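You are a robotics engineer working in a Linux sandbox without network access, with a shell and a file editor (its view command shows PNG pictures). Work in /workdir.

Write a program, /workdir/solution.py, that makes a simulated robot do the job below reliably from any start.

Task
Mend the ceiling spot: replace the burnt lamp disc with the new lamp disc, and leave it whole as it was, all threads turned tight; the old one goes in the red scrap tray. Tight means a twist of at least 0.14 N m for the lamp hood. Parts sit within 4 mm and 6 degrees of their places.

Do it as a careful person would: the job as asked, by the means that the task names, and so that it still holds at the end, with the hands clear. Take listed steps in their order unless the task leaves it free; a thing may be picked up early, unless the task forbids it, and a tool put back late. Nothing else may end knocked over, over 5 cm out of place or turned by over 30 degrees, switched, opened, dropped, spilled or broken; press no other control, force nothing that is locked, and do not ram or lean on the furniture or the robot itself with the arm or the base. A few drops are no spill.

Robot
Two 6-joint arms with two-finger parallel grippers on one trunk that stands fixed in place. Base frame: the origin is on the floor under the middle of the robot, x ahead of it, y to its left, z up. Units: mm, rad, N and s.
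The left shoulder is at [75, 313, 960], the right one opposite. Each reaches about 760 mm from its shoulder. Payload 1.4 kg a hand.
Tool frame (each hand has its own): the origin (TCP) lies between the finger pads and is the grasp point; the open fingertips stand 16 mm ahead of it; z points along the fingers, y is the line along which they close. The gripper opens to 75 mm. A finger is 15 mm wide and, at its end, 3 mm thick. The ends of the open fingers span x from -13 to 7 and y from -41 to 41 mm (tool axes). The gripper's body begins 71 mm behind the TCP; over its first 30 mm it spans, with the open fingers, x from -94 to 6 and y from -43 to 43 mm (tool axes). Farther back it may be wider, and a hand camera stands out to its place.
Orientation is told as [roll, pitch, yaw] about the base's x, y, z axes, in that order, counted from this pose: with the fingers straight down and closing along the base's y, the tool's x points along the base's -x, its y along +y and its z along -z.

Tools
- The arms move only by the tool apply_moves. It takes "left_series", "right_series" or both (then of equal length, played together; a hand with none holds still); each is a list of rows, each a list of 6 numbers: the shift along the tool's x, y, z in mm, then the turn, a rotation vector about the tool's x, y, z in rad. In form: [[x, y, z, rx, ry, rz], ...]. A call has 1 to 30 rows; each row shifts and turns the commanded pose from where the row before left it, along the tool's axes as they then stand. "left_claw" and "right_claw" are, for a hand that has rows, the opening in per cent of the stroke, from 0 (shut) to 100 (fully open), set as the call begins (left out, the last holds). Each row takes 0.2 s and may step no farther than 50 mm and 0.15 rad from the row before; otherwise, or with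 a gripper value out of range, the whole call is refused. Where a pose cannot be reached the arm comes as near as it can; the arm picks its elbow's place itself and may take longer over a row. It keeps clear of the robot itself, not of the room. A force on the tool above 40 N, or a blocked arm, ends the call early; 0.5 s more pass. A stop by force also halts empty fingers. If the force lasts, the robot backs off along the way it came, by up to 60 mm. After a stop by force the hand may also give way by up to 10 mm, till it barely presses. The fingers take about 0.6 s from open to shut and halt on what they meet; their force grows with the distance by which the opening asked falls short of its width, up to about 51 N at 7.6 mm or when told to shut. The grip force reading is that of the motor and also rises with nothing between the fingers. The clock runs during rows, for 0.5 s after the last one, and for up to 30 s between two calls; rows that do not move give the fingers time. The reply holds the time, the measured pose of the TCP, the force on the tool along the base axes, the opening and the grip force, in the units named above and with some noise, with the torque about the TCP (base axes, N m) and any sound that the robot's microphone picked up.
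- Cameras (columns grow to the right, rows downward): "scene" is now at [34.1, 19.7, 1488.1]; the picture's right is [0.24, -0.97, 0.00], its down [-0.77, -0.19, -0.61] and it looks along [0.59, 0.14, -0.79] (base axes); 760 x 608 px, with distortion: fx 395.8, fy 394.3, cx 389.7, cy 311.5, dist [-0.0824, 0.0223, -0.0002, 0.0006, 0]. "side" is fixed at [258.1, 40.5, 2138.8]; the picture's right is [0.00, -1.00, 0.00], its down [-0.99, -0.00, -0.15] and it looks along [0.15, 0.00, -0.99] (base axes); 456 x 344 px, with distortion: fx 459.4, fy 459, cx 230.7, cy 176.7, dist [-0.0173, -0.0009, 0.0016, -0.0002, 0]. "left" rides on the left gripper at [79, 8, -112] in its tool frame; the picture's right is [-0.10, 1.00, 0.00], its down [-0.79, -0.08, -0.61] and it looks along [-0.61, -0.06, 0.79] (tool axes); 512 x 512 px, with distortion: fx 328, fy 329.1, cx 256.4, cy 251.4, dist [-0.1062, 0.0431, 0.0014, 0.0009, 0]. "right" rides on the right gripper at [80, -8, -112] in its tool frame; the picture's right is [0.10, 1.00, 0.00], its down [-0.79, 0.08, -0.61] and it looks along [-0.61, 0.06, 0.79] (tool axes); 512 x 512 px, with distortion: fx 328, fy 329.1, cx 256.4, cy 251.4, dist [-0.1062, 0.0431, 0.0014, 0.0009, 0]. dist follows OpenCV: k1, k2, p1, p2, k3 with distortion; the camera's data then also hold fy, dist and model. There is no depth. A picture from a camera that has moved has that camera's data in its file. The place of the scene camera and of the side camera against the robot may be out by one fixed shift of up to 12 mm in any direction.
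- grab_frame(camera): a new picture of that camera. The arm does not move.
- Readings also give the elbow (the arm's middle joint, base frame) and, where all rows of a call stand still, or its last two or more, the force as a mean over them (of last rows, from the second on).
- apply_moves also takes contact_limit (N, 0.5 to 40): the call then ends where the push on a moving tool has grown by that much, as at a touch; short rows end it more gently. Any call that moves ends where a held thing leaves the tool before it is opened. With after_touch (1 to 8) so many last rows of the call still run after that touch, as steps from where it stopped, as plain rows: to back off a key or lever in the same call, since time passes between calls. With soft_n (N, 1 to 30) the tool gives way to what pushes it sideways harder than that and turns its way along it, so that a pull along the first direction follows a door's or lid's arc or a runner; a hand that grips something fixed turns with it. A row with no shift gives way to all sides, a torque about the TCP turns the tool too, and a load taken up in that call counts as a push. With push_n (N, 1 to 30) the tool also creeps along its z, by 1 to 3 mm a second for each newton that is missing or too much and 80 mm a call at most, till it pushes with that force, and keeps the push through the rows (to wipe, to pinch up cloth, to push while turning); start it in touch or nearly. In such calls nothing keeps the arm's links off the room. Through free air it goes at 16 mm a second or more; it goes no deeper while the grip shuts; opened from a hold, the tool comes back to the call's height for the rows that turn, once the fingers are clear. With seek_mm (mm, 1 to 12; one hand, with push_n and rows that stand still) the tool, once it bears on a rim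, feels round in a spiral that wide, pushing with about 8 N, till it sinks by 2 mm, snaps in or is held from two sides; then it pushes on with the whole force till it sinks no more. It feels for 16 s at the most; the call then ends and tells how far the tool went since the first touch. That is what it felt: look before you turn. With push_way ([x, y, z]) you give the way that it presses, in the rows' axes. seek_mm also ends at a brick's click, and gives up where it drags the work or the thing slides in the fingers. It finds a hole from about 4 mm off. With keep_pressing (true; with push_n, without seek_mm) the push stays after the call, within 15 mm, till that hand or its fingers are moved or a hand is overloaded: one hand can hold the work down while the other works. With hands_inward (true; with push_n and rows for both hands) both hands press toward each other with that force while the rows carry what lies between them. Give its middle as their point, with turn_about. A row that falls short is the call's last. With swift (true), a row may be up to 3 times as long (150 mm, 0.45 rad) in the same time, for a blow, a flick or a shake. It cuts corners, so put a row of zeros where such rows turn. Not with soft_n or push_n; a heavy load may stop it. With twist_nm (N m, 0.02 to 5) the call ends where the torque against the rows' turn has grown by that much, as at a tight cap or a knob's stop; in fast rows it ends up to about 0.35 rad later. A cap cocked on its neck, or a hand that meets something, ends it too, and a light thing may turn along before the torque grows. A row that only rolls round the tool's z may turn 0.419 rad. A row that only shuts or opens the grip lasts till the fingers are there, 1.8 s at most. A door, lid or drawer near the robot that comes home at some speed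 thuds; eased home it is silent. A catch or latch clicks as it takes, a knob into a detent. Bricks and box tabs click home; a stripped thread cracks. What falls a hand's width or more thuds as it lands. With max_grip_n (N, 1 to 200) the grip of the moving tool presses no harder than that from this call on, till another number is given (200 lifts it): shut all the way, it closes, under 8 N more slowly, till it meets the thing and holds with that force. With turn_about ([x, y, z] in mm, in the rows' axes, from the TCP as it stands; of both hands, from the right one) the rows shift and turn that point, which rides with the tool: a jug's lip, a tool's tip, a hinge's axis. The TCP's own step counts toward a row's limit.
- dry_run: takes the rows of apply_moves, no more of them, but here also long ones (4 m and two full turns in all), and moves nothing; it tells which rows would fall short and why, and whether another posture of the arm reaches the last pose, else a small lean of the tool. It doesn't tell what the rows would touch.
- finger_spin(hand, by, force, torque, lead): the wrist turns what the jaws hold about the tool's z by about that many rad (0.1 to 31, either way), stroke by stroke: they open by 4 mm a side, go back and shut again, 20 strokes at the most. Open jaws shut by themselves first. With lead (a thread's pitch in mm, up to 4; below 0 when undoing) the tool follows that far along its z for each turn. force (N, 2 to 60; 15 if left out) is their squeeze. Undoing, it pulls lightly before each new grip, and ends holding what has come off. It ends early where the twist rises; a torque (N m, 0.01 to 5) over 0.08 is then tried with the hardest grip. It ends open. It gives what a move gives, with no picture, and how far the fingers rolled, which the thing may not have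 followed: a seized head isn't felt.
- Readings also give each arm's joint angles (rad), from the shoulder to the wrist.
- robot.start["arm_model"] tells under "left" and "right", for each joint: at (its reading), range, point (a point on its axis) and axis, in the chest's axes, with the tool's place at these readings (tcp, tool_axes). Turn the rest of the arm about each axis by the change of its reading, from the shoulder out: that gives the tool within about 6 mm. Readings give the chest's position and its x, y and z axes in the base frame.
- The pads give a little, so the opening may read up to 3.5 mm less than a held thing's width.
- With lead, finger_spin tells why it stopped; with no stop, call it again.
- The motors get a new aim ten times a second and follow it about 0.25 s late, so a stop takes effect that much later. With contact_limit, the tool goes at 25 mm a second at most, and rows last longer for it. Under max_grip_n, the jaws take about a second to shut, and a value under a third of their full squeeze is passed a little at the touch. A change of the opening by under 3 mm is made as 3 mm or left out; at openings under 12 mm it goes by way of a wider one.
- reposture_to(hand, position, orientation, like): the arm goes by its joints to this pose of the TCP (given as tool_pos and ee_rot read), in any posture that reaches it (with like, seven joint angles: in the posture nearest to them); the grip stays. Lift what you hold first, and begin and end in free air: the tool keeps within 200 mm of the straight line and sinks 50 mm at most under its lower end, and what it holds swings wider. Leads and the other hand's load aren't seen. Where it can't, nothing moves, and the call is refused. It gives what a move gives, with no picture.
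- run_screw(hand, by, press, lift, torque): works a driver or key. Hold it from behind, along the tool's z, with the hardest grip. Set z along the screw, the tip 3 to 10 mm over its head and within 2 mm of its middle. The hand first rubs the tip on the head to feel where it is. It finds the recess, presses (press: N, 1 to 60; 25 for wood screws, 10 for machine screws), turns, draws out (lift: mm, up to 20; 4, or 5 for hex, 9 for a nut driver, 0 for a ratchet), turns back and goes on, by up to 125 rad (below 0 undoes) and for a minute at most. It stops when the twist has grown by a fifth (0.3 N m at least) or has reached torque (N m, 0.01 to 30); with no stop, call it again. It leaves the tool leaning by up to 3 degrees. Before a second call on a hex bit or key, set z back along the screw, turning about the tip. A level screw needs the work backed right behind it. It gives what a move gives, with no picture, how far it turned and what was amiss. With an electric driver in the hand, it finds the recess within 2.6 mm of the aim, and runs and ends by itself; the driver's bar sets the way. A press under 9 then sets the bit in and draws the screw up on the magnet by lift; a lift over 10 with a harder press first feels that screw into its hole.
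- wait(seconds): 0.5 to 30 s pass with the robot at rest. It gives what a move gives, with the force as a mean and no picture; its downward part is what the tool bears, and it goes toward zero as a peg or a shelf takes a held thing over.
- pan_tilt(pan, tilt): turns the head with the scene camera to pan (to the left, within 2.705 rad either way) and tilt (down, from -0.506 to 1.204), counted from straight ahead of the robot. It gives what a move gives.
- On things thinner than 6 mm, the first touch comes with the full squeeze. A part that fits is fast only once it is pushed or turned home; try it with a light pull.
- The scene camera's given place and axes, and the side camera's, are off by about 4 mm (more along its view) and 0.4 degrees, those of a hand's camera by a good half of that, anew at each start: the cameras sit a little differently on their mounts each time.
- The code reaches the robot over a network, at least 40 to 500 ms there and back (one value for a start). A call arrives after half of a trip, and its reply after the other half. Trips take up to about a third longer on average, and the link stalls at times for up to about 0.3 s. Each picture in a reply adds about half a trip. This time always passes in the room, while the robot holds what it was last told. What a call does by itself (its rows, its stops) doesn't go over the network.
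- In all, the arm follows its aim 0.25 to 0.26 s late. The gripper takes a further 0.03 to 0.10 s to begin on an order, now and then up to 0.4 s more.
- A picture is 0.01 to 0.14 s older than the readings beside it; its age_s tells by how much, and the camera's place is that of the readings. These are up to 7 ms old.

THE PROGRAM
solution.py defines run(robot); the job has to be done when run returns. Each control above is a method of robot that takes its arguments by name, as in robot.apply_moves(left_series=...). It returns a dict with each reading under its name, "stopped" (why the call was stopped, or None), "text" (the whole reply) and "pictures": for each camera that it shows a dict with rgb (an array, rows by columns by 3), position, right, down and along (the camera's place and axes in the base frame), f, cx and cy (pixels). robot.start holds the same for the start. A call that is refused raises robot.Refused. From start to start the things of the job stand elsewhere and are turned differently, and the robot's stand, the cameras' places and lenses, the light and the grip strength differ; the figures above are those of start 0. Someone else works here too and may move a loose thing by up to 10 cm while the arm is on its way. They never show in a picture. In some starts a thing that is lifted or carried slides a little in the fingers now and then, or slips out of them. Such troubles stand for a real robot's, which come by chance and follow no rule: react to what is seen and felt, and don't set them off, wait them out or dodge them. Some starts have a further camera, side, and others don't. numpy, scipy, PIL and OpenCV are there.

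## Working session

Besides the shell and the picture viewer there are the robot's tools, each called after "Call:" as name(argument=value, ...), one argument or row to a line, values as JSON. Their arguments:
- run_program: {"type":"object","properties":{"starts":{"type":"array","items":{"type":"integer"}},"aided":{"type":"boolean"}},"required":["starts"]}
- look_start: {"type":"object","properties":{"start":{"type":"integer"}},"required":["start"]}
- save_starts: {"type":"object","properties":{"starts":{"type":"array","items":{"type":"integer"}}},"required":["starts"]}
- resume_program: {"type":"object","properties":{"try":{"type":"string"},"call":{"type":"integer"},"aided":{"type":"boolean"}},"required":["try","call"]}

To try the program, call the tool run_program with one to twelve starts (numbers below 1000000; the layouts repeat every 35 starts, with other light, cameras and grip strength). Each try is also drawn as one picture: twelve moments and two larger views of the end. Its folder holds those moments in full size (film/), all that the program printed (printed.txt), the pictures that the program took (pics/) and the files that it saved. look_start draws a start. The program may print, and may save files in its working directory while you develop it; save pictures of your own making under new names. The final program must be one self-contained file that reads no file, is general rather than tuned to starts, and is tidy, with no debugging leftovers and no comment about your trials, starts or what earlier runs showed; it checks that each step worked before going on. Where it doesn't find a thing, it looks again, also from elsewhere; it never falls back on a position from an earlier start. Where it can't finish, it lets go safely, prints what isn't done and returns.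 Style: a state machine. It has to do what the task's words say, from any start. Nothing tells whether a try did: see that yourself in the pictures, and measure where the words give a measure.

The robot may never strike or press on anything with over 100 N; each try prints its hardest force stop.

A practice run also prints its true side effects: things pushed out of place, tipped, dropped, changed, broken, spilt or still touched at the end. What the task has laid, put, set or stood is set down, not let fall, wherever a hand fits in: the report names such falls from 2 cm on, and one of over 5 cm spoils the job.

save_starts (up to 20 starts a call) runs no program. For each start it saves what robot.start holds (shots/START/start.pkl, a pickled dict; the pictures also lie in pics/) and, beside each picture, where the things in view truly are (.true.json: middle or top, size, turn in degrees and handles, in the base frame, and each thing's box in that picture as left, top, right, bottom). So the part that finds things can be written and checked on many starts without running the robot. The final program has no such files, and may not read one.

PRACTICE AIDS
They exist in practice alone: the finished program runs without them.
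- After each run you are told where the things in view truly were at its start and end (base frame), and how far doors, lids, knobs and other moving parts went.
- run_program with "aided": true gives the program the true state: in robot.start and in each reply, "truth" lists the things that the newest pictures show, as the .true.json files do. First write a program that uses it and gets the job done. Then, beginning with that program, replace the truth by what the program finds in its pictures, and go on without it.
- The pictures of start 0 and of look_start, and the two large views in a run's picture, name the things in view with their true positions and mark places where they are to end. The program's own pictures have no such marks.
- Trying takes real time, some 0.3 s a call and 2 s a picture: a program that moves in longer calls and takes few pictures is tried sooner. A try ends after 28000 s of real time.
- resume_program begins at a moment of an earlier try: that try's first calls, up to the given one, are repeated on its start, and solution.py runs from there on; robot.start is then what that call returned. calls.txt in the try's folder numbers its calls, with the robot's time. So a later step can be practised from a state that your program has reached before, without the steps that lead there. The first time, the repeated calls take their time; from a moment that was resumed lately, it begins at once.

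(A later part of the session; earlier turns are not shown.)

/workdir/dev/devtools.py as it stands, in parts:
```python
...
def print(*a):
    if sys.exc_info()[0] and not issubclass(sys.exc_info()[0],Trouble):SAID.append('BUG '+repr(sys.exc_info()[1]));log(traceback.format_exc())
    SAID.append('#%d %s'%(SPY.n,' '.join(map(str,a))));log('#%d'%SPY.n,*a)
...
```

```bash
cd /workdir/runs/058_start139; ls pics/*.png | sed 's#pics/##' | tr '\n' ' ' | cut -c1-1500; echo; sed -n '1,125p' calls.txt | tr '\n' ';'; python3 -c "
from PIL import Image, ImageDraw
import glob,os
names=sorted(glob.glob('pics/*_scene.png'))[:8]
o=Image.new('RGB',(4*480,2*384))
for i,n in enumerate(names):
    m=Image.open(n).convert('RGB'); m=m.resize((480,384)); ImageDraw.Draw(m).text((4,4),n,fill=(255,255,0)); o.paste(m,((i%4)*480,(i//4)*384))
o.save('/tmp/v139.png')"
```

```text
000_left.png 000_right.png 000_scene.png 000_side.png 005_scene.png 008_left.png 010_left.png 013_left.png 015_left.png 018_left.png 020_left.png 023_left.png 025_left.png 028_left.png 031_scene.png 033_left.png 036_left.png 038_left.png 041_left.png 052_left.png 060_left.png 068_left.png 076_left.png 084_left.png 092_left.png 099_left.png 110_scene.png 112_left.png 114_left.png 116_left.png 119_left.png 121_left.png 124_left.png 132_scene.png 134_left.png 136_left.png 138_left.png 140_left.png 143_left.png 146_left.png 154_scene.png 156_right.png 158_right.png 161_right.png 163_right.png 165_right.png 167_right.png 169_right.png 172_right.png 174_right.png 176_right.png 178_right.png 180_right.png 182_right.png 185_right.png 188_right.png 196_right.png 199_scene.png 202_right.png 204_right.png 206_right.png 208_right.png 212_right.png 214_right.png 216_right.png 218_right.png 220_right.png 222_right.png 225_right.png 228_scene.png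 230_left.png 232_left.png 234_left.png 236_left.png 238_left.png 242_left.png 246_scene.png 257_scene.png 259_left.png 262_scene.png 264_left.png 266_left.png 270_left.png 272_left.png 274_left.png 276_left.png 278_left.png 281_left.png 283_left.png 285_left.png 287_left.png 289_left.png 292_left.png 295_left.png 298_scene.png 300_left.png 302_left.png 304_left.png 306_left.png 309_left.png 311_left.png 313_left.png 315_left.png 318_left.png 320_left.png 323_left.png 326_scene.png 328_right.png 330_right.png 332_right.png 334_right.png 337_right.pn

1 2.3 s apply_moves;2 5.0 s apply_moves;3 6.2 s pan_tilt;4 6.4 s grab_frame;5 11.9 s apply_moves;6 12.1 s grab_frame;7 15.4 s apply_moves;8 15.6 s grab_frame;9 19.8 s apply_moves;10 20.0 s grab_frame;11 23.2 s apply_moves;12 23.3 s grab_frame;13 27.0 s apply_moves;14 27.2 s grab_frame;15 30.9 s apply_moves;16 31.1 s grab_frame;17 34.1 s apply_moves;18 34.3 s grab_frame;19 37.3 s apply_moves;20 37.5 s grab_frame;21 40.7 s apply_moves;22 40.9 s grab_frame;23 44.2 s apply_moves;24 45.4 s pan_tilt;25 45.6 s grab_frame;26 50.4 s apply_moves;27 50.6 s grab_frame;28 53.1 s apply_moves;29 53.3 s grab_frame;30 55.2 s apply_moves;31 55.4 s grab_frame;32 59.0 s apply_moves;33 59.2 s grab_frame;34 61.0 s apply_moves;35 62.4 s apply_moves;36 64.8 s apply_moves;37 70.0 s apply_moves;38 71.3 s apply_moves;39 72.3 s apply_moves;40 78.0 s apply_moves;41 78.2 s grab_frame;42 80.0 s apply_moves;43 86.2 s apply_moves;44 87.5 s apply_moves;45 88.5 s apply_moves;46 94.4 s apply_moves;47 94.6 s grab_frame;48 96.5 s apply_moves;49 102.6 s apply_moves;50 103.8 s apply_moves;51 105.0 s apply_moves;52 110.9 s apply_moves;53 111.1 s grab_frame;54 113.0 s apply_moves;55 119.1 s apply_moves;56 120.4 s apply_moves;57 121.5 s apply_moves;58 127.2 s apply_moves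;59 127.4 s grab_frame;60 129.3 s apply_moves;61 135.4 s apply_moves;62 136.7 s apply_moves;63 137.8 s apply_moves;64 143.7 s apply_moves;65 143.9 s grab_frame;66 145.8 s apply_moves;67 151.9 s apply_moves;68 153.3 s apply_moves;69 154.5 s apply_moves;70 160.4 s apply_moves;71 160.6 s grab_frame;72 162.4 s apply_moves;73 168.5 s apply_moves;74 169.9 s apply_moves;75 171.0 s apply_moves;76 176.9 s apply_moves;77 177.1 s grab_frame;78 178.9 s apply_moves;79 185.0 s apply_moves;80 186.3 s apply_moves;81 187.4 s apply_moves;82 191.1 s apply_moves;83 193.5 s apply_moves;84 197.1 s apply_moves;85 198.3 s pan_tilt;86 198.5 s grab_frame;87 203.0 s apply_moves;88 203.2 s grab_frame;89 205.9 s apply_moves;90 206.1 s grab_frame;91 207.9 s apply_moves;92 208.1 s grab_frame;93 209.9 s apply_moves;94 210.0 s grab_frame;95 211.7 s apply_moves;96 211.9 s grab_frame;97 215.8 s apply_moves;98 219.9 s apply_moves;99 220.1 s grab_frame;100 222.6 s apply_moves;101 224.6 s apply_moves;102 225.7 s apply_moves;103 228.0 s apply_moves;104 231.9 s apply_moves;105 233.1 s pan_tilt;106 233.3 s grab_frame;107 238.1 s apply_moves;108 238.3 s grab_frame;109 241.3 s apply_moves;110 241.5 s grab_frame;111 243.4 s apply_moves;112 243.6 s grab_frame;113 245.6 s apply_moves;114 245.7 s grab_frame;115 247.4 s apply_moves;116 247.6 s grab_frame;117 249.9 s apply_moves;118 254.0 s apply_moves;119 254.2 s grab_frame;120 257.6 s apply_moves;121 259.6 s apply_moves;122 260.6 s apply_moves;123 263.3 s apply_moves;124 267.3 s apply_moves;125 268.5 s pan_tilt;
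```

View /tmp/v139.png

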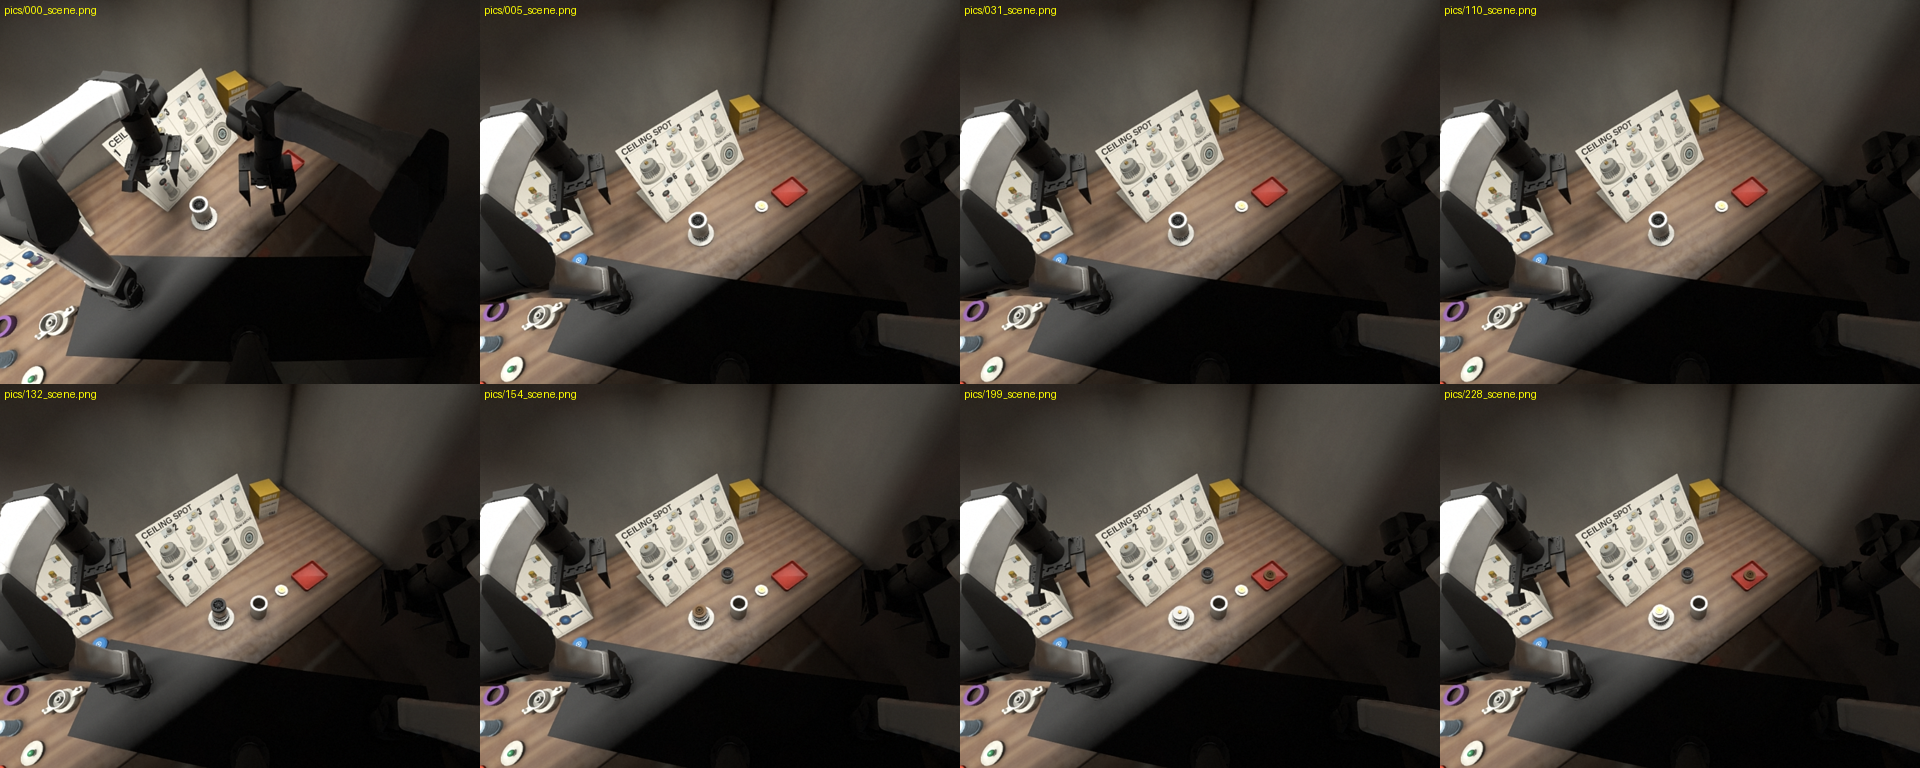

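```bash
cd /workdir; sed -n 676,893p solution.py
```

```text
                for a in np.arange(6) * np.pi / 3 for h in (6 - self.part.slide, self.part.height - 6)]
        return np.c_[rims, np.full(len(rims), 7.0)]


class Arm:
    """One arm, driven joint by joint so that friction and play can be allowed for.

    Poses given to it and taken from it are true ones, by its calibration.
    mishaps: poses where a step went wrong.
    """

    def __init__(self, robot, side):
        self.robot, self.side = robot, side
        self.cal, self.calibrated, self.hold, self.wood = Calibration(side), False, None, None
        self.band, self.shift, self.mishaps, self.plate = DEAD_BAND.copy(), np.zeros(3), [], PLATE
        self.way, self.slack, self.load, self.trim = np.zeros((4, 6))
        self.doubt = np.diag(np.r_[[1.5] * 3, [0.004] * 3, 0.25 * DEAD_BAND] ** 2)
        self.read(robot.start)
        self.aim = self.motors.copy()

    def read(self, reply):
        roll, pitch, yaw = reply[self.side + "_ee_rot"]
        self.read_R = rot(UP * yaw) @ rot(EY * pitch) @ rot(EX * roll) @ DOWN
        self.read_p = np.array(reply[self.side + "_tool_pos"], float)
        self.motors = inverse(self.side, self.read_p, self.read_R)
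        self.gap = reply[self.side + "_finger_gap"]
        self.force = np.array(reply.get(self.side + "_mean force", reply[self.side + "_ft_force"]))
        self.torque = np.array(reply[self.side + "_ft_torque"])

    def joints(self):
        return self.motors + self.slack + self.cal.joint_error(self.motors)

    def pose(self):
        p, R = forward(self.side, self.joints())
        return p + self.shift, R

    def margin(self, p, R):
        """How far (rad) a pose stays inside the joints' usable range."""
        q = inverse(self.side, p - self.shift, R)
        return float(min((q - JOINT_LOW).min(), (JOINT_HIGH - q).min()))

    def stretch(self, p, R):
        """How far (rad) the elbow is straighter than is good for small moves."""
        return max(0.0, 1.25 - inverse(self.side, p - self.shift, R)[2])

    def dislike(self, p, R):
        return sum(np.exp(-(np.linalg.norm(p - at) / 70) ** 2 - np.sum(rotvec(R @ turned.T) ** 2) / 0.25**2)
                   for at, turned in self.mishaps)

    def hidden_share(self, p, R, points, bodies):
        """How much of some points the robot's plate and the bodies may hide from the hand's camera."""
        eye = p + R @ CAMERA
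        return np.any([self.plate.hides(points, eye, 9.0)] + [body.hides(points, eye) for body in bodies], 0).mean()

    def clearance(self, balls, p, R):
        """The least distance of balls in the tool's frame from the robot's plate and shoulders."""
        X = p + balls[:, :3] @ R.T - self.plate.p
        X[:, 1] = np.abs(X[:, 1])
        plate = np.linalg.norm((X - PLATE_CORNER).clip(0), axis=1) - 4
        shoulder = np.linalg.norm((X - SHOULDER["left"]).clip((-np.inf, -np.inf, 0)), axis=1) - 60
        return float((np.minimum(plate, shoulder) - balls[:, 3]).min())

    def forearm(self, p, R):
        """Balls (tool frame) round the wrist and forearm for a pose."""
        elbow, wrist = chain(self.side, inverse(self.side, p - self.shift, R))[0][2:4] + self.shift
        return np.c_[(np.linspace(wrist, elbow + 40 * UP, 4)[:3] - p) @ R, np.full(3, 45.0)]

    def bearing(self, point):
        d = point - SHOULDER[self.side]
        return float(np.arctan2(d[1], d[0]))

    def rest(self, out):
        """A point this far from the shoulder in the direction in which the arm is parked."""
        return SHOULDER[self.side] + out * heading(PARK_YAW[self.side])

    def place(self, point):
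        p, R = self.pose()
        return p + R @ point

    def local(self, point):
        p, R = self.pose()
        return R.T @ (point - p)

    def held(self):
        return self.hold.body(*self.pose())

    def bringing(self, foot, R):
        """The pose, turned about as R, that brings the held part to foot, as upright as the arm's reach allows."""
        tilt = turn_onto(R @ self.hold.axis, UP)
        poses = [(foot - turned @ self.hold.foot, turned) for turned in (rot(k * tilt) @ R for k in (1, 0.7, 0.4, 0))]
        return next((pose for pose in poses if self.margin(*pose) > -0.03), poses[0])

    def balls(self):
        """Balls round the hand and its load; wider ones while it is not known where the hand truly is."""
        hand = hand_balls(self.gap) + [0, 0, 0, 0 if self.cal.agreeing > 2 else 14]
        return np.vstack([hand] + ([self.hold.balls()] if self.hold else []))

    def look(self):
        view = View(self.robot.grab_frame(camera=self.side)["pictures"][self.side])
        p, R = self.pose()
        view.eye = p + R @ (self.read_R.T @ (view.eye - self.read_p) + self.cal.x[12:15])
        view.axes = view.axes @ (R @ rot(self.cal.x[15:18]) @ self.read_R.T).T
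        view.blockers, view.wood, view.deepest_shade = [hand_blocks(p, R, self.gap)], self.wood, -2.2
        self.plate = self.calibrated and plate_in(view) or self.plate
        view.blockers.append(self.plate)
        return view

    def send(self, aims, **options):
        """Plays joint aims as rows. Gives the reason if the robot did not carry them out."""
        rows, (p, R) = [], forward(self.side, self.aim)
        for start, end in zip([self.aim] + aims, aims):
            goal_p, goal_R = forward(self.side, end)
            n = int(max(np.linalg.norm(goal_p - p) / 46, np.linalg.norm(rotvec(R.T @ goal_R)) / 0.14)) + 1
            for k in range(1, n + 1):
                next_p, next_R = forward(self.side, start + (end - start) * k / n)
                rows.append(np.r_[R.T @ (next_p - p), rotvec(R.T @ next_R)].tolist())
                p, R = next_p, next_R
        self.aim = aims[-1]
        for part in np.array_split(rows, -(-len(rows) // 30)):
            reply = self.robot.apply_moves(**{self.side + "_series": part.tolist()}, **options)
            self.read(reply)
            if reply["stopped"] or OUT_OF_REACH in reply["text"]:
                self.aim, self.way, self.load = self.motors.copy(), np.zeros(6), np.zeros(6)
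                self.doubt += np.diag(100 * DRIFT**2)
                return reply["stopped"] or OUT_OF_REACH
        return None

    def follow(self, poses, press=0.0, touching=False, lean_on=np.zeros(6)):
        """Leads the hand through poses; each joint is aimed ahead by its friction and play.

        press: a downward force (N). lean_on: a further force and torque (N, N mm).
        """
        before, lag = self.motors, self.aim - self.motors - self.load
        motors, slack, way, run, aims = before, self.slack, self.way, np.zeros(6), []
        wrench = lean_on + np.eye(6)[2] * ((self.hold.part.weight if self.hold else 0) - press)
        low = np.minimum(JOINT_LOW - 0.09, self.joints() - 0.02)
        high = np.maximum(JOINT_HIGH + 0.06, self.joints() + 0.02)
        for p, R in poses:
            q = inverse(self.side, p - self.shift, R)
            if (q < low).any() or (q > high).any():
                raise Trouble("a pose is out of the %s arm's reach" % self.side)
            step = q - self.cal.joint_error(q) - motors - slack
            moving = np.abs(step) > LEAST_STEP
            run = np.where(moving & (np.sign(step) != way), 0, run) + moving * np.abs(step)
            way = np.where(moving, np.sign(step), way)
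            motors = np.where(moving, motors + slack + step + PLAY * way, motors)
            slack = np.where(moving, -PLAY * way, slack)
            self.trim = np.where(way == self.way, self.trim, 0)
            lag = np.where(moving, way * self.band + self.trim, lag)
            load = wrench @ jacobian(self.side, q) / STIFFNESS
            aims.append(motors + lag + load)
        self.way, self.load = way, load
        stopped = self.send(aims + aims[-1:])
        self.slack = np.where(run > 0.02, slack, np.clip(self.slack + before - self.motors, -PLAY, PLAY))
        if stopped == OUT_OF_REACH:
            self.mishaps += 2 * [self.pose(), poses[-1]]
            passed = np.abs(np.array(aims) - self.motors).max(1).argmin()
            self.send(aims[:passed][::-1] + [before] * 2)
        if stopped:
            raise Trouble("the %s arm was stopped: %s" % (self.side, stopped))
        self.doubt += np.diag(DRIFT**2 * (1 + 2 * press + 20 * min(np.abs(self.motors - before).max(), 1.0)))
        if not press and not touching:
            self.learn_friction(run > 0.5 * self.band + 0.002, aims[-1] - aims[max(-len(aims), -2)])

    def learn_friction(self, ran, speed):
        """Kalman step, by the joints that ran, for where the commanded pose truly lies and how far they trail it."""
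        to_joints = np.linalg.inv(jacobian(self.side, self.motors))
        scatter = 1.5**2 * to_joints[:, :3] @ to_joints[:, :3].T + np.diag((0.35 * DEAD_BAND) ** 2 + (0.1 * speed) ** 2)
        H = np.c_[to_joints, np.diag(self.way)][ran]
        gain = self.doubt @ H.T @ np.linalg.inv(H @ self.doubt @ H.T + scatter[np.ix_(ran, ran)])
        change = gain @ self.excess_lag()[ran]
        self.aim = self.aim - to_joints @ change[:6]
        self.band = np.clip(self.band + change[6:], 0.4 * DEAD_BAND, 2 * DEAD_BAND)
        self.doubt = self.doubt - gain @ H @ self.doubt
        self.trim = self.trim + 0.45 * ran * (self.excess_lag() - self.trim)

    def excess_lag(self):
        return self.aim - self.motors - self.load - self.way * self.band

    def route(self, waypoints, step, turn):
        poses, (p, R) = [], self.pose()
        for goal_p, goal_R in waypoints:
            w = rotvec(goal_R @ R.T)
            n = int(max(np.linalg.norm(goal_p - p) / step, np.linalg.norm(w) / turn)) + 1
            poses += [(p + (goal_p - p) * k / n, rot(w * k / n) @ R) for k in range(1, n + 1)]
            p, R = goal_p, goal_R
        return poses

    def move(self, *waypoints, step=28.0, turn=0.1, touching=False):
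        self.follow(eased([self.pose()] + self.route(waypoints, step, turn)), touching=touching)

    def rise(self, height, step=12.0):
        p, R = self.pose()
        self.move((p + height * UP, R), step=step)

    def glide(self, point, goal, touching=False, upright=False):
        """Lowers a point of the tool's frame to a goal, sideways first. The hand turns with the arm's swing,
        so that the joints which would only make tiny steps stay still; upright also rights what it holds."""
        p, R = self.pose()
        now = p + R @ point
        tilt = turn_onto(R @ self.hold.axis, UP) if upright else np.zeros(3)
        righted = rot(0.7 * tilt) @ R
        if 0.014 < np.linalg.norm(tilt) < 0.12 and self.margin(goal - righted @ point, righted) > -0.03:
            R = righted
        R = rot(UP * (self.bearing(goal) - self.bearing(now))) @ R
        early = at_height(goal, now[2] + (goal[2] - now[2]) * 0.4)
        step = max(3.0, (now[2] - goal[2]) / 4)
        self.follow(self.route([(early - R @ point, R), (goal - R @ point, R)], step, 0.1), touching=touching)

    def claw(self, opening):
        before = self.motors
        stopped = self.send([self.aim], **{self.side + "_claw": min(100.0, 100 * opening / OPEN)})
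        self.slack = np.clip(self.slack + before - self.motors, -PLAY, PLAY)
        if stopped:
            raise Trouble("the %s arm was stopped: %s" % (self.side, stopped))


# ---------------------------------------------------------------- the table
```

```bash
cd /workdir; sed -n 976,1256p solution.py
```

```text
class Room:
    """Where the table is bare and what stands up from it, from one picture of the scene camera.

    What stands up is taken to rise from its outline as a slope for the hand, as a wall for the forearm.
    """

    STEP, SLOPE, WALL, TALLEST = 4.0, 2.2, 12.0, 285.0

    def __init__(self, view, table, known):
        self.table = table
        self.points = grid(np.array([500.0, 60.0, table]), 400, 600, self.STEP)
        view.blockers = [PLATE] + known
        seen, wood = view.shows(self.points), view.is_wood(self.points)
        lit = view.tint(self.points)[..., 0] > view.wood[0] - 0.6
        self.bare = distance_inside(cv2.medianBlur(np.uint8(seen & wood), 3), self.STEP)
        self.strange = cv2.morphologyEx(np.uint8(seen & ~wood), cv2.MORPH_OPEN, np.ones((5, 5)))
        tall = cv2.morphologyEx(np.uint8(seen & ~wood & lit), cv2.MORPH_OPEN, np.ones((3, 3)))
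        tall = cv2.morphologyEx(tall, cv2.MORPH_CLOSE, np.ones((9, 9))) & (self.points[..., 0] > 215)
        outside = distance_inside(np.pad(1 - tall, 40, "edge"), self.STEP)[40:-40, 40:-40]
        self.depth = distance_inside(tall, self.STEP) - outside
        hull = cv2.convexHull(cv2.findNonZero(np.uint8(self.bare >= min(24, self.bare.max()))))
        self.inland = distance_inside(cv2.fillConvexPoly(np.zeros_like(tall), hull, 1), self.STEP)

    def lookup(self, layer, points):
        cell = np.rint((points - self.points[0, 0])[..., :2] / self.STEP).astype(int)
        cell = cell.clip(0, np.array(layer.shape) - 1)
        return layer[cell[..., 0], cell[..., 1]]

    def small_things(self):
        """The places of patches of a part's size that are neither table nor a known body."""
        _, _, stats, middles = cv2.connectedComponentsWithStats(self.strange)
        small = stats[:, 2:4].max(1) * self.STEP < 150
        return [self.points[int(i), int(j)] for j, i in middles[small]]

    def near_table(self, point):
        return bool((self.bare[np.linalg.norm((self.points - point)[..., :2], axis=-1) < 90] > 8).any())

    def clear_of_walls(self, point):
        """Whether a point is near the robot or well over the table; what lies beyond the table is not mapped."""
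        return point[0] < 400 or self.lookup(self.inland, point) > 45

    def clearance(self, balls, p, R, bodies):
        """The least distance of balls in the tool's frame from the bodies and all else on the table."""
        X, radius = p + balls[:, :3] @ R.T, balls[:, 3]
        height = X[:, 2] - self.table
        slope = np.where(balls[:, 2] < -150, self.WALL, self.SLOPE)
        steep = (height - slope * self.lookup(self.depth, X)) / np.hypot(1, slope)
        gaps = [np.maximum(steep, height - self.TALLEST), np.where(balls[:, 2] < -60, height, np.inf)]
        for body in bodies:
            Y = (X - body.foot) @ body.axes().T
            for r, low, high in body.shape.solids:
                out = np.c_[np.hypot(Y[:, 0], Y[:, 1]) - r, np.maximum(Y[:, 2] - high, low - Y[:, 2])]
                gaps.append(np.linalg.norm(out.clip(0), axis=1))
        return float((np.min(gaps, 0) - radius).min())


# ---------------------------------------------------------------- planning

LEANS = (0.26, 0.4, 0.1, 0.55, -0.05, 0.68, -0.2, 0.8, -0.35, -0.5)
TURNS = sorted(np.arange(-8, 9) * 0.2, key=abs)

Carry = namedtuple("Carry", "cost arm lean_from yaw_from lean_to yaw_to goal")
Sweep = namedtuple("Sweep", "cost arm lean yaw low high")
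NO_CARRY = Carry(np.inf, None, 0, 0, 0, 0, None)


class Site:
    """Where a part is taken or left: its foot there, the headroom it needs, and what belongs to the place.

    closing: the heading along which the fingers should close, if it matters.
    """

    def __init__(self, kind, foot, rise, own=None, closing=None, turns=TURNS):
        self.kind, self.foot, self.rise, self.own = kind, foot, rise, own
        self.closing, self.turns, self.stances = closing, turns, {}


class Planner:
    """Chooses arms, hand attitudes, free places and paths that keep clear of everything."""

    def __init__(self, room, arms, bodies):
        self.room, self.arms, self.bodies = room, arms, bodies

    def others(self, *own):
        return [body for body in self.bodies if body not in own]

    def gap(self, arm, p, R, balls, bodies):
        parked = [Body(PARKED_HAND, other.rest(240)) for other in self.arms if other is not arm]
        balls = np.vstack([balls, arm.forearm(p, R)])
        return min(self.room.clearance(balls, p, R, bodies + parked), arm.clearance(balls, p, R))

    def strain(self, arm, p, R, balls, bodies):
        """0 for a pose with room to spare, more near a limit, infinite beyond one."""
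        spare = arm.margin(p, R)
        gap = self.gap(arm, p, R, balls, bodies) if spare > 0 else 0
        return max(0, 1 - spare / 0.15) ** 2 + 2 * max(0, 1 - gap / 25) ** 2 if gap > 3 else np.inf

    def stance(self, arm, part, site, lean):
        """The cost and yaw of the best way to hold a part at a site with this arm and lean."""
        if (arm, lean) not in site.stances:
            balls, bodies, best = hand_balls(OPEN), self.others(site.own), (np.inf, 0.0)
            top = grid(site.foot + part.height * UP, 18, 18, 9).reshape(-1, 3)
            for turn in site.turns:
                yaw = arm.bearing(site.foot) + turn
                cost = 0.4 * turn**2 + (0 if site.closing is None else 0.5 * np.cos(yaw - site.closing) ** 2)
                p, R = grip_pose(site.foot + part.grip * UP, yaw, lean)
                cost += arm.dislike(p, R) + (4 if site.kind == "base" else 2) * arm.stretch(p, R) ** 2
                for weight, height in ((3, 0), (2, site.rise)):
                    cost += weight * arm.hidden_share(p + height * UP, R, top, bodies) ** 2 if cost < best[0] else 0
                for height in (site.rise, 0, site.rise / 2):
                    cost += self.strain(arm, p + height * UP, R, balls, bodies) / 2 if cost < best[0] else 0
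                best = min(best, (cost, yaw))
            site.stances[arm, lean] = best
        return site.stances[arm, lean]

    @staticmethod
    def effort(arm, lean):
        return 4 * (lean - LEANS[0]) ** 2 + 0.5 * (not arm.calibrated)

    def direct(self, part, start, goal):
        best = NO_CARRY
        for arm, lean in itertools.product(self.arms, LEANS):
            cost = self.effort(arm, lean) + (60 * max(0, lean - 0.55, -0.1 - lean) ** 2 if goal.kind == "base" else 0)
            if cost < best.cost:
                first, yaw_from = self.stance(arm, part, start, lean)
                second, yaw_to = self.stance(arm, part, goal, lean) if cost + first < best.cost else (np.inf, 0)
                if cost + first + second < best.cost:
                    best = Carry(cost + first + second, arm, lean, yaw_from, lean, yaw_to, goal)
        return best

    def free_sites(self, part, near):
        """Bare places on the table with their costs, the roomy and near ones first."""
        points, bare = self.room.points[::3, ::3], self.room.bare[::3, ::3] - part.width / 2
        reach = np.min([np.linalg.norm((points - s)[..., :2], axis=-1) for s in SHOULDER.values()], 0)
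        usable = (bare > 14) & (reach < 600)
        points = points[usable]
        costs = 3 * (1 - bare[usable] / 55).clip(0) ** 2 + np.linalg.norm((points - near)[:, :2], axis=1) / 400
        taken = []
        for k in costs.argsort():
            if all(span(points[k], other) > 30 for other in taken):
                taken.append(points[k])
                yield costs[k], Site("table", points[k], part.headroom(), turns=(0, -0.5, 0.5, -1, 1))

    def carry(self, part, start, goal=None):
        """The next carry toward goal: straight there, or to a free place if it has to change hands or grip."""
        best = self.direct(part, start, goal) if goal else NO_CARRY
        for cost, site in self.free_sites(part, (start.foot + (goal or start).foot) / 2):
            cost += 1.5 if goal else 0
            if cost >= best.cost:
                break
            leg = self.direct(part, start, site)
            if goal and cost + leg.cost < best.cost:
                cost += self.direct(part, site, goal).cost
            if cost + leg.cost < best.cost:
                best = leg._replace(cost=cost + leg.cost)
        return best

    def righting(self, part):
        """A carry that tips a fallen part a quarter turn toward its foot, or else moves it out of a corner."""
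        body, best, goals = part.body, NO_CARRY, []
        foot = part.grasp(body) - part.grip * UP
        tips = (np.pi / 2, np.pi / 2 - 0.3) if body.lies() else (np.pi / 2 + 0.1, np.pi / 2 - 0.1)
        for cost, site in itertools.islice(self.free_sites(part, foot), 30):
            raised = (part.width / 2 - 7 - part.grip) * (not body.lies())
            tipped = Site("table", site.foot + raised * UP, 40, turns=(0, -0.7, 0.7, -1.3, 1.3))
            moved = Site("table", at_height(site.foot, foot[2]), 50, turns=(-1.3, 1.3))
            far = min(span(site.foot, shoulder) for shoulder in SHOULDER.values()) / 200
            goals += [(cost, tipped, tips[0]), (cost + 1.5, tipped, tips[1]), (cost + 5 + far, moved, 0)]
        goals.sort(key=lambda goal: goal[0])
        for arm, sense, lean in itertools.product(self.arms, (1, -1), np.arange(-0.75, 1.0, 0.11)):
            along = sense * body.axis @ rot(UP * arm.bearing(foot))
            start = Site("table", foot, 60, body, turns=[np.arctan2(along[1], along[0])] if body.lies() else TURNS)
            first, yaw_from = self.stance(arm, part, start, lean)
            for cost, site, tip in goals:
                cost += first + 0.5 * (not arm.calibrated)
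                if cost >= best.cost:
                    break
                second, yaw_to = self.stance(arm, part, site, lean + sense * tip)
                if cost + second < best.cost:
                    best = Carry(cost + second, arm, lean, yaw_from, lean + sense * tip, yaw_to, site)
        return best

    def resting_place(self, arm):
        """A free site for the part that an arm holds and the hand's orientation there, or None."""
        part, lean, best = arm.hold.part, arm.hold.lean(), (np.inf, None, 0.0)
        for cost, site in self.free_sites(part, self.bodies[0].foot):
            if cost >= best[0]:
                break
            strain, yaw = self.stance(arm, part, site, lean)
            if cost + strain < best[0]:
                best = (cost + strain, site, yaw)
        return best[1] and (best[1], attitude(best[2], lean))

    def sweep(self, part, site):
        """The arm, lean and range of yaw for turning a part about its axis."""
        best, balls, bodies = Sweep(np.inf, None, 0, 0, 0, 0), hand_balls(OPEN), self.others(site.own)
        for arm, lean in itertools.product(self.arms, LEANS):
            cost, yaw = self.stance(arm, part, site, lean)
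            cost += self.effort(arm, lean)
            if cost >= best.cost:
                continue
            ends = []
            for step in (-0.1, 0.1):
                end = yaw
                while abs(end + step - arm.bearing(site.foot)) < 1.35 and self.strain(
                        arm, *grip_pose(site.foot + part.grip * UP, end + step, lean), balls, bodies) < 1:
                    end += step
                ends.append(end)
            cost += 2.6 / max(ends[1] - ends[0], 1e-3) - 1
            if cost < best.cost and ends[1] - ends[0] > 0.7:
                best = Sweep(cost, arm, lean, yaw, *ends)
        if best.arm is None:
            raise Trouble("no arm can turn the %s" % part.name)
        return best

    def vantage(self, arm, point, turn, lean, distances=(200, 240, 290, 350)):
        """A pose from which the hand's camera sees a point past the fingers, or None."""
        R = attitude(arm.bearing(point) + turn, lean)
        others = [body for body in self.bodies if span(body.middle(), point) > body.shape.radius() + 15]
        for distance, angle in itertools.product(distances, (0.4, 0.7)):
            p = point - R @ (CAMERA + distance * np.array([-np.sin(angle), 0, np.cos(angle)]))
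            flaw = arm.dislike(p, R) + arm.hidden_share(p, R, grid(point, 20, 20, 20).reshape(-1, 3), others)
            if p[2] > point[2] + 50 and flaw < 0.6 and self.strain(arm, p, R, arm.balls(), self.bodies) < 0.6:
                return p, R
        return None

    def path(self, arm, goal_p, goal_R):
        """Waypoints to a pose: the shortest way round or over what stands between."""
        (p, R), balls, best = arm.pose(), arm.balls(), (np.inf, None)
        ends = [(arm.margin(*pose), self.gap(arm, *pose, balls, self.bodies)) for pose in ((p, R), (goal_p, goal_R))]
        least_spare, least_gap = np.minimum(np.min(ends, 0) - [0.02, 3], [0, 5])
        for ways in (self.arches, self.detours):
            for waypoints in ways(arm, goal_p, goal_R):
                cost = np.linalg.norm(np.diff([p] + [q for q, _ in waypoints], axis=0), axis=1).sum() / 100
                for pose in arm.route(waypoints, 20, 0.15):
                    if cost < best[0]:
                        gap = self.gap(arm, *pose, balls, self.bodies) if arm.margin(*pose) >= least_spare else -np.inf
                        cost += np.inf if gap < least_gap else 2 * max(0, 1 - gap / 30) ** 2 + 0.2 * arm.dislike(*pose)
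                if cost < best[0]:
                    best = (cost, waypoints)
            if best[1]:
                return best[1]
        arm.mishaps += 2 * [(goal_p, goal_R)]
        raise Trouble("no clear path for the %s arm" % arm.side)

    @staticmethod
    def arches(arm, goal_p, goal_R):
        """Ways that go up, across and down, at several heights and drawn in toward the shoulder or not."""
        p, R = arm.pose()
        low, top = sorted((p[2], goal_p[2]))
        stations = ((p, R), ((p + goal_p) / 2, between(R, goal_R, 0.5)), (goal_p, goal_R))
        heights = ((low + top) / 2, (low + 3 * top) / 4, top, top + 40, top + 90, top + 140)
        for height, pull in itertools.product(heights, (0, 50, 110, -50)):
            yield [(at_height(q, height) - pull * unit(level(q - SHOULDER[arm.side])), turned)
                   for k, (q, turned) in enumerate(stations) if q[2] < height - 1 or k == 1] + [(goal_p, goal_R)]

    @staticmethod
    def detours(arm, goal_p, goal_R):
        """Ways by three waypoints that are scattered round and over the straight line."""
        (p, R), chance = arm.pose(), np.random.default_rng(len(arm.mishaps))
        for _ in range(300):
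            yield [(p + share * (goal_p - p) + level(chance.normal(0, scatter, 2)) + chance.uniform(0, 150) * UP,
                    between(R, goal_R, share) @ rot(EY * chance.normal(0, scatter / 250)))
                   for share, scatter in ((0, 20), (0.5, 60), (1, 20))] + [(goal_p, goal_R)]


# ---------------------------------------------------------------- the job

HEAD_POSES = ((0.15, 1.0), (0.7, 0.9), (-0.45, 0.9))
TOUR = ((0, 0.3), (0, 0.05), (-0.9, 0.1), (-0.8, 0.5), (-0.4, 0.7), (0, 0.55), (0.4, 0.7), (0.8, 0.5), (0.9, 0.1))
NUDGES = ((0, 0), (0, 0), (-1.2, 0), (1.2, 0), (0, 0), (0, -1.2), (0, 1.2), (-2.2, 0), (0, 0), (2.2, 0))
POSTURES = ([UP], [heading(yaw) for yaw in np.arange(12) * np.pi / 12])
LIGHT_PRESS, FIRM_PRESS = 10.0, 25.0
TIGHT_TWIST, LEAST_TWIST = 0.22, 0.17
MOST_TROUBLES, MOST_STEPS = 16, 250

Seating = namedtuple("Seating", "evidence rise good under part body")
```

```bash
cd /workdir/runs/058_start139; python3 -c "
from PIL import Image, ImageDraw
import glob,os,json
names=sorted(glob.glob('pics/*_scene.png'))[7:]
print(names)
o=Image.new('RGB',(4*480,3*384))
for i,n in enumerate(names[:12]):
    m=Image.open(n).convert('RGB'); m=m.resize((480,384)); ImageDraw.Draw(m).text((4,4),n,fill=(255,255,0)); o.paste(m,((i%4)*480,(i//4)*384))
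o.save('/tmp/v139.png')"; sed -n '180,260p' calls.txt | tr '\n' ';'
```

```text
['pics/228_scene.png', 'pics/246_scene.png', 'pics/257_scene.png', 'pics/262_scene.png', 'pics/298_scene.png', 'pics/326_scene.png', 'pics/358_scene.png', 'pics/421_scene.png', 'pics/426_scene.png', 'pics/468_scene.png', 'pics/473_scene.png', 'pics/501_scene.png']
180 360.7 s apply_moves;181 360.9 s grab_frame;182 362.8 s apply_moves;183 363.0 s grab_frame;184 364.9 s apply_moves;185 365.1 s grab_frame;186 366.6 s apply_moves;187 366.7 s grab_frame;188 368.6 s apply_moves;189 368.8 s grab_frame;190 370.0 s apply_moves;191 372.2 s apply_moves;192 372.4 s grab_frame;193 376.7 s apply_moves;194 377.9 s pan_tilt;195 378.1 s grab_frame;196 384.1 s apply_moves;197 384.3 s grab_frame;198 387.5 s apply_moves;199 387.7 s grab_frame;200 389.5 s apply_moves;201 389.7 s grab_frame;202 391.1 s apply_moves;203 391.3 s grab_frame;204 393.1 s apply_moves;205 393.3 s grab_frame;206 395.5 s apply_moves;207 399.9 s apply_moves;208 400.1 s grab_frame;209 403.0 s apply_moves;210 405.1 s apply_moves;211 406.3 s pan_tilt;212 406.5 s grab_frame;213 410.9 s apply_moves;214 412.6 s apply_moves;215 414.4 s apply_moves;216 416.2 s apply_moves;217 417.9 s apply_moves;218 419.6 s apply_moves;219 420.7 s apply_moves;220 423.2 s apply_moves;221 426.2 s apply_moves;222 427.4 s pan_tilt;223 427.5 s grab_frame;224 432.1 s apply_moves;225 432.3 s grab_frame;226 440.5 s apply_moves;227 441.7 s pan_tilt;228 441.9 s grab_frame;229 445.2 s apply_moves;230 445.4 s grab_frame;231 454.5 s apply_moves;232 454.6 s grab_frame;233 461.1 s apply_moves;234 466.7 s apply_moves;235 466.9 s grab_frame;236 469.8 s apply_moves;237 470.0 s grab_frame;238 472.1 s apply_moves;239 472.3 s grab_frame;240 473.8 s apply_moves;241 473.9 s grab_frame;242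 475.7 s apply_moves;243 475.9 s grab_frame;244 478.1 s apply_moves;245 482.5 s apply_moves;246 482.7 s grab_frame;247 484.4 s apply_moves;248 484.6 s grab_frame;249 486.5 s apply_moves;250 486.7 s grab_frame;251 488.6 s apply_moves;252 488.8 s grab_frame;253 490.3 s apply_moves;254 490.5 s grab_frame;255 492.4 s apply_moves;256 492.6 s grab_frame;257 494.0 s apply_moves;258 496.4 s apply_moves;259 496.6 s grab_frame;260 499.9 s apply_moves;
```

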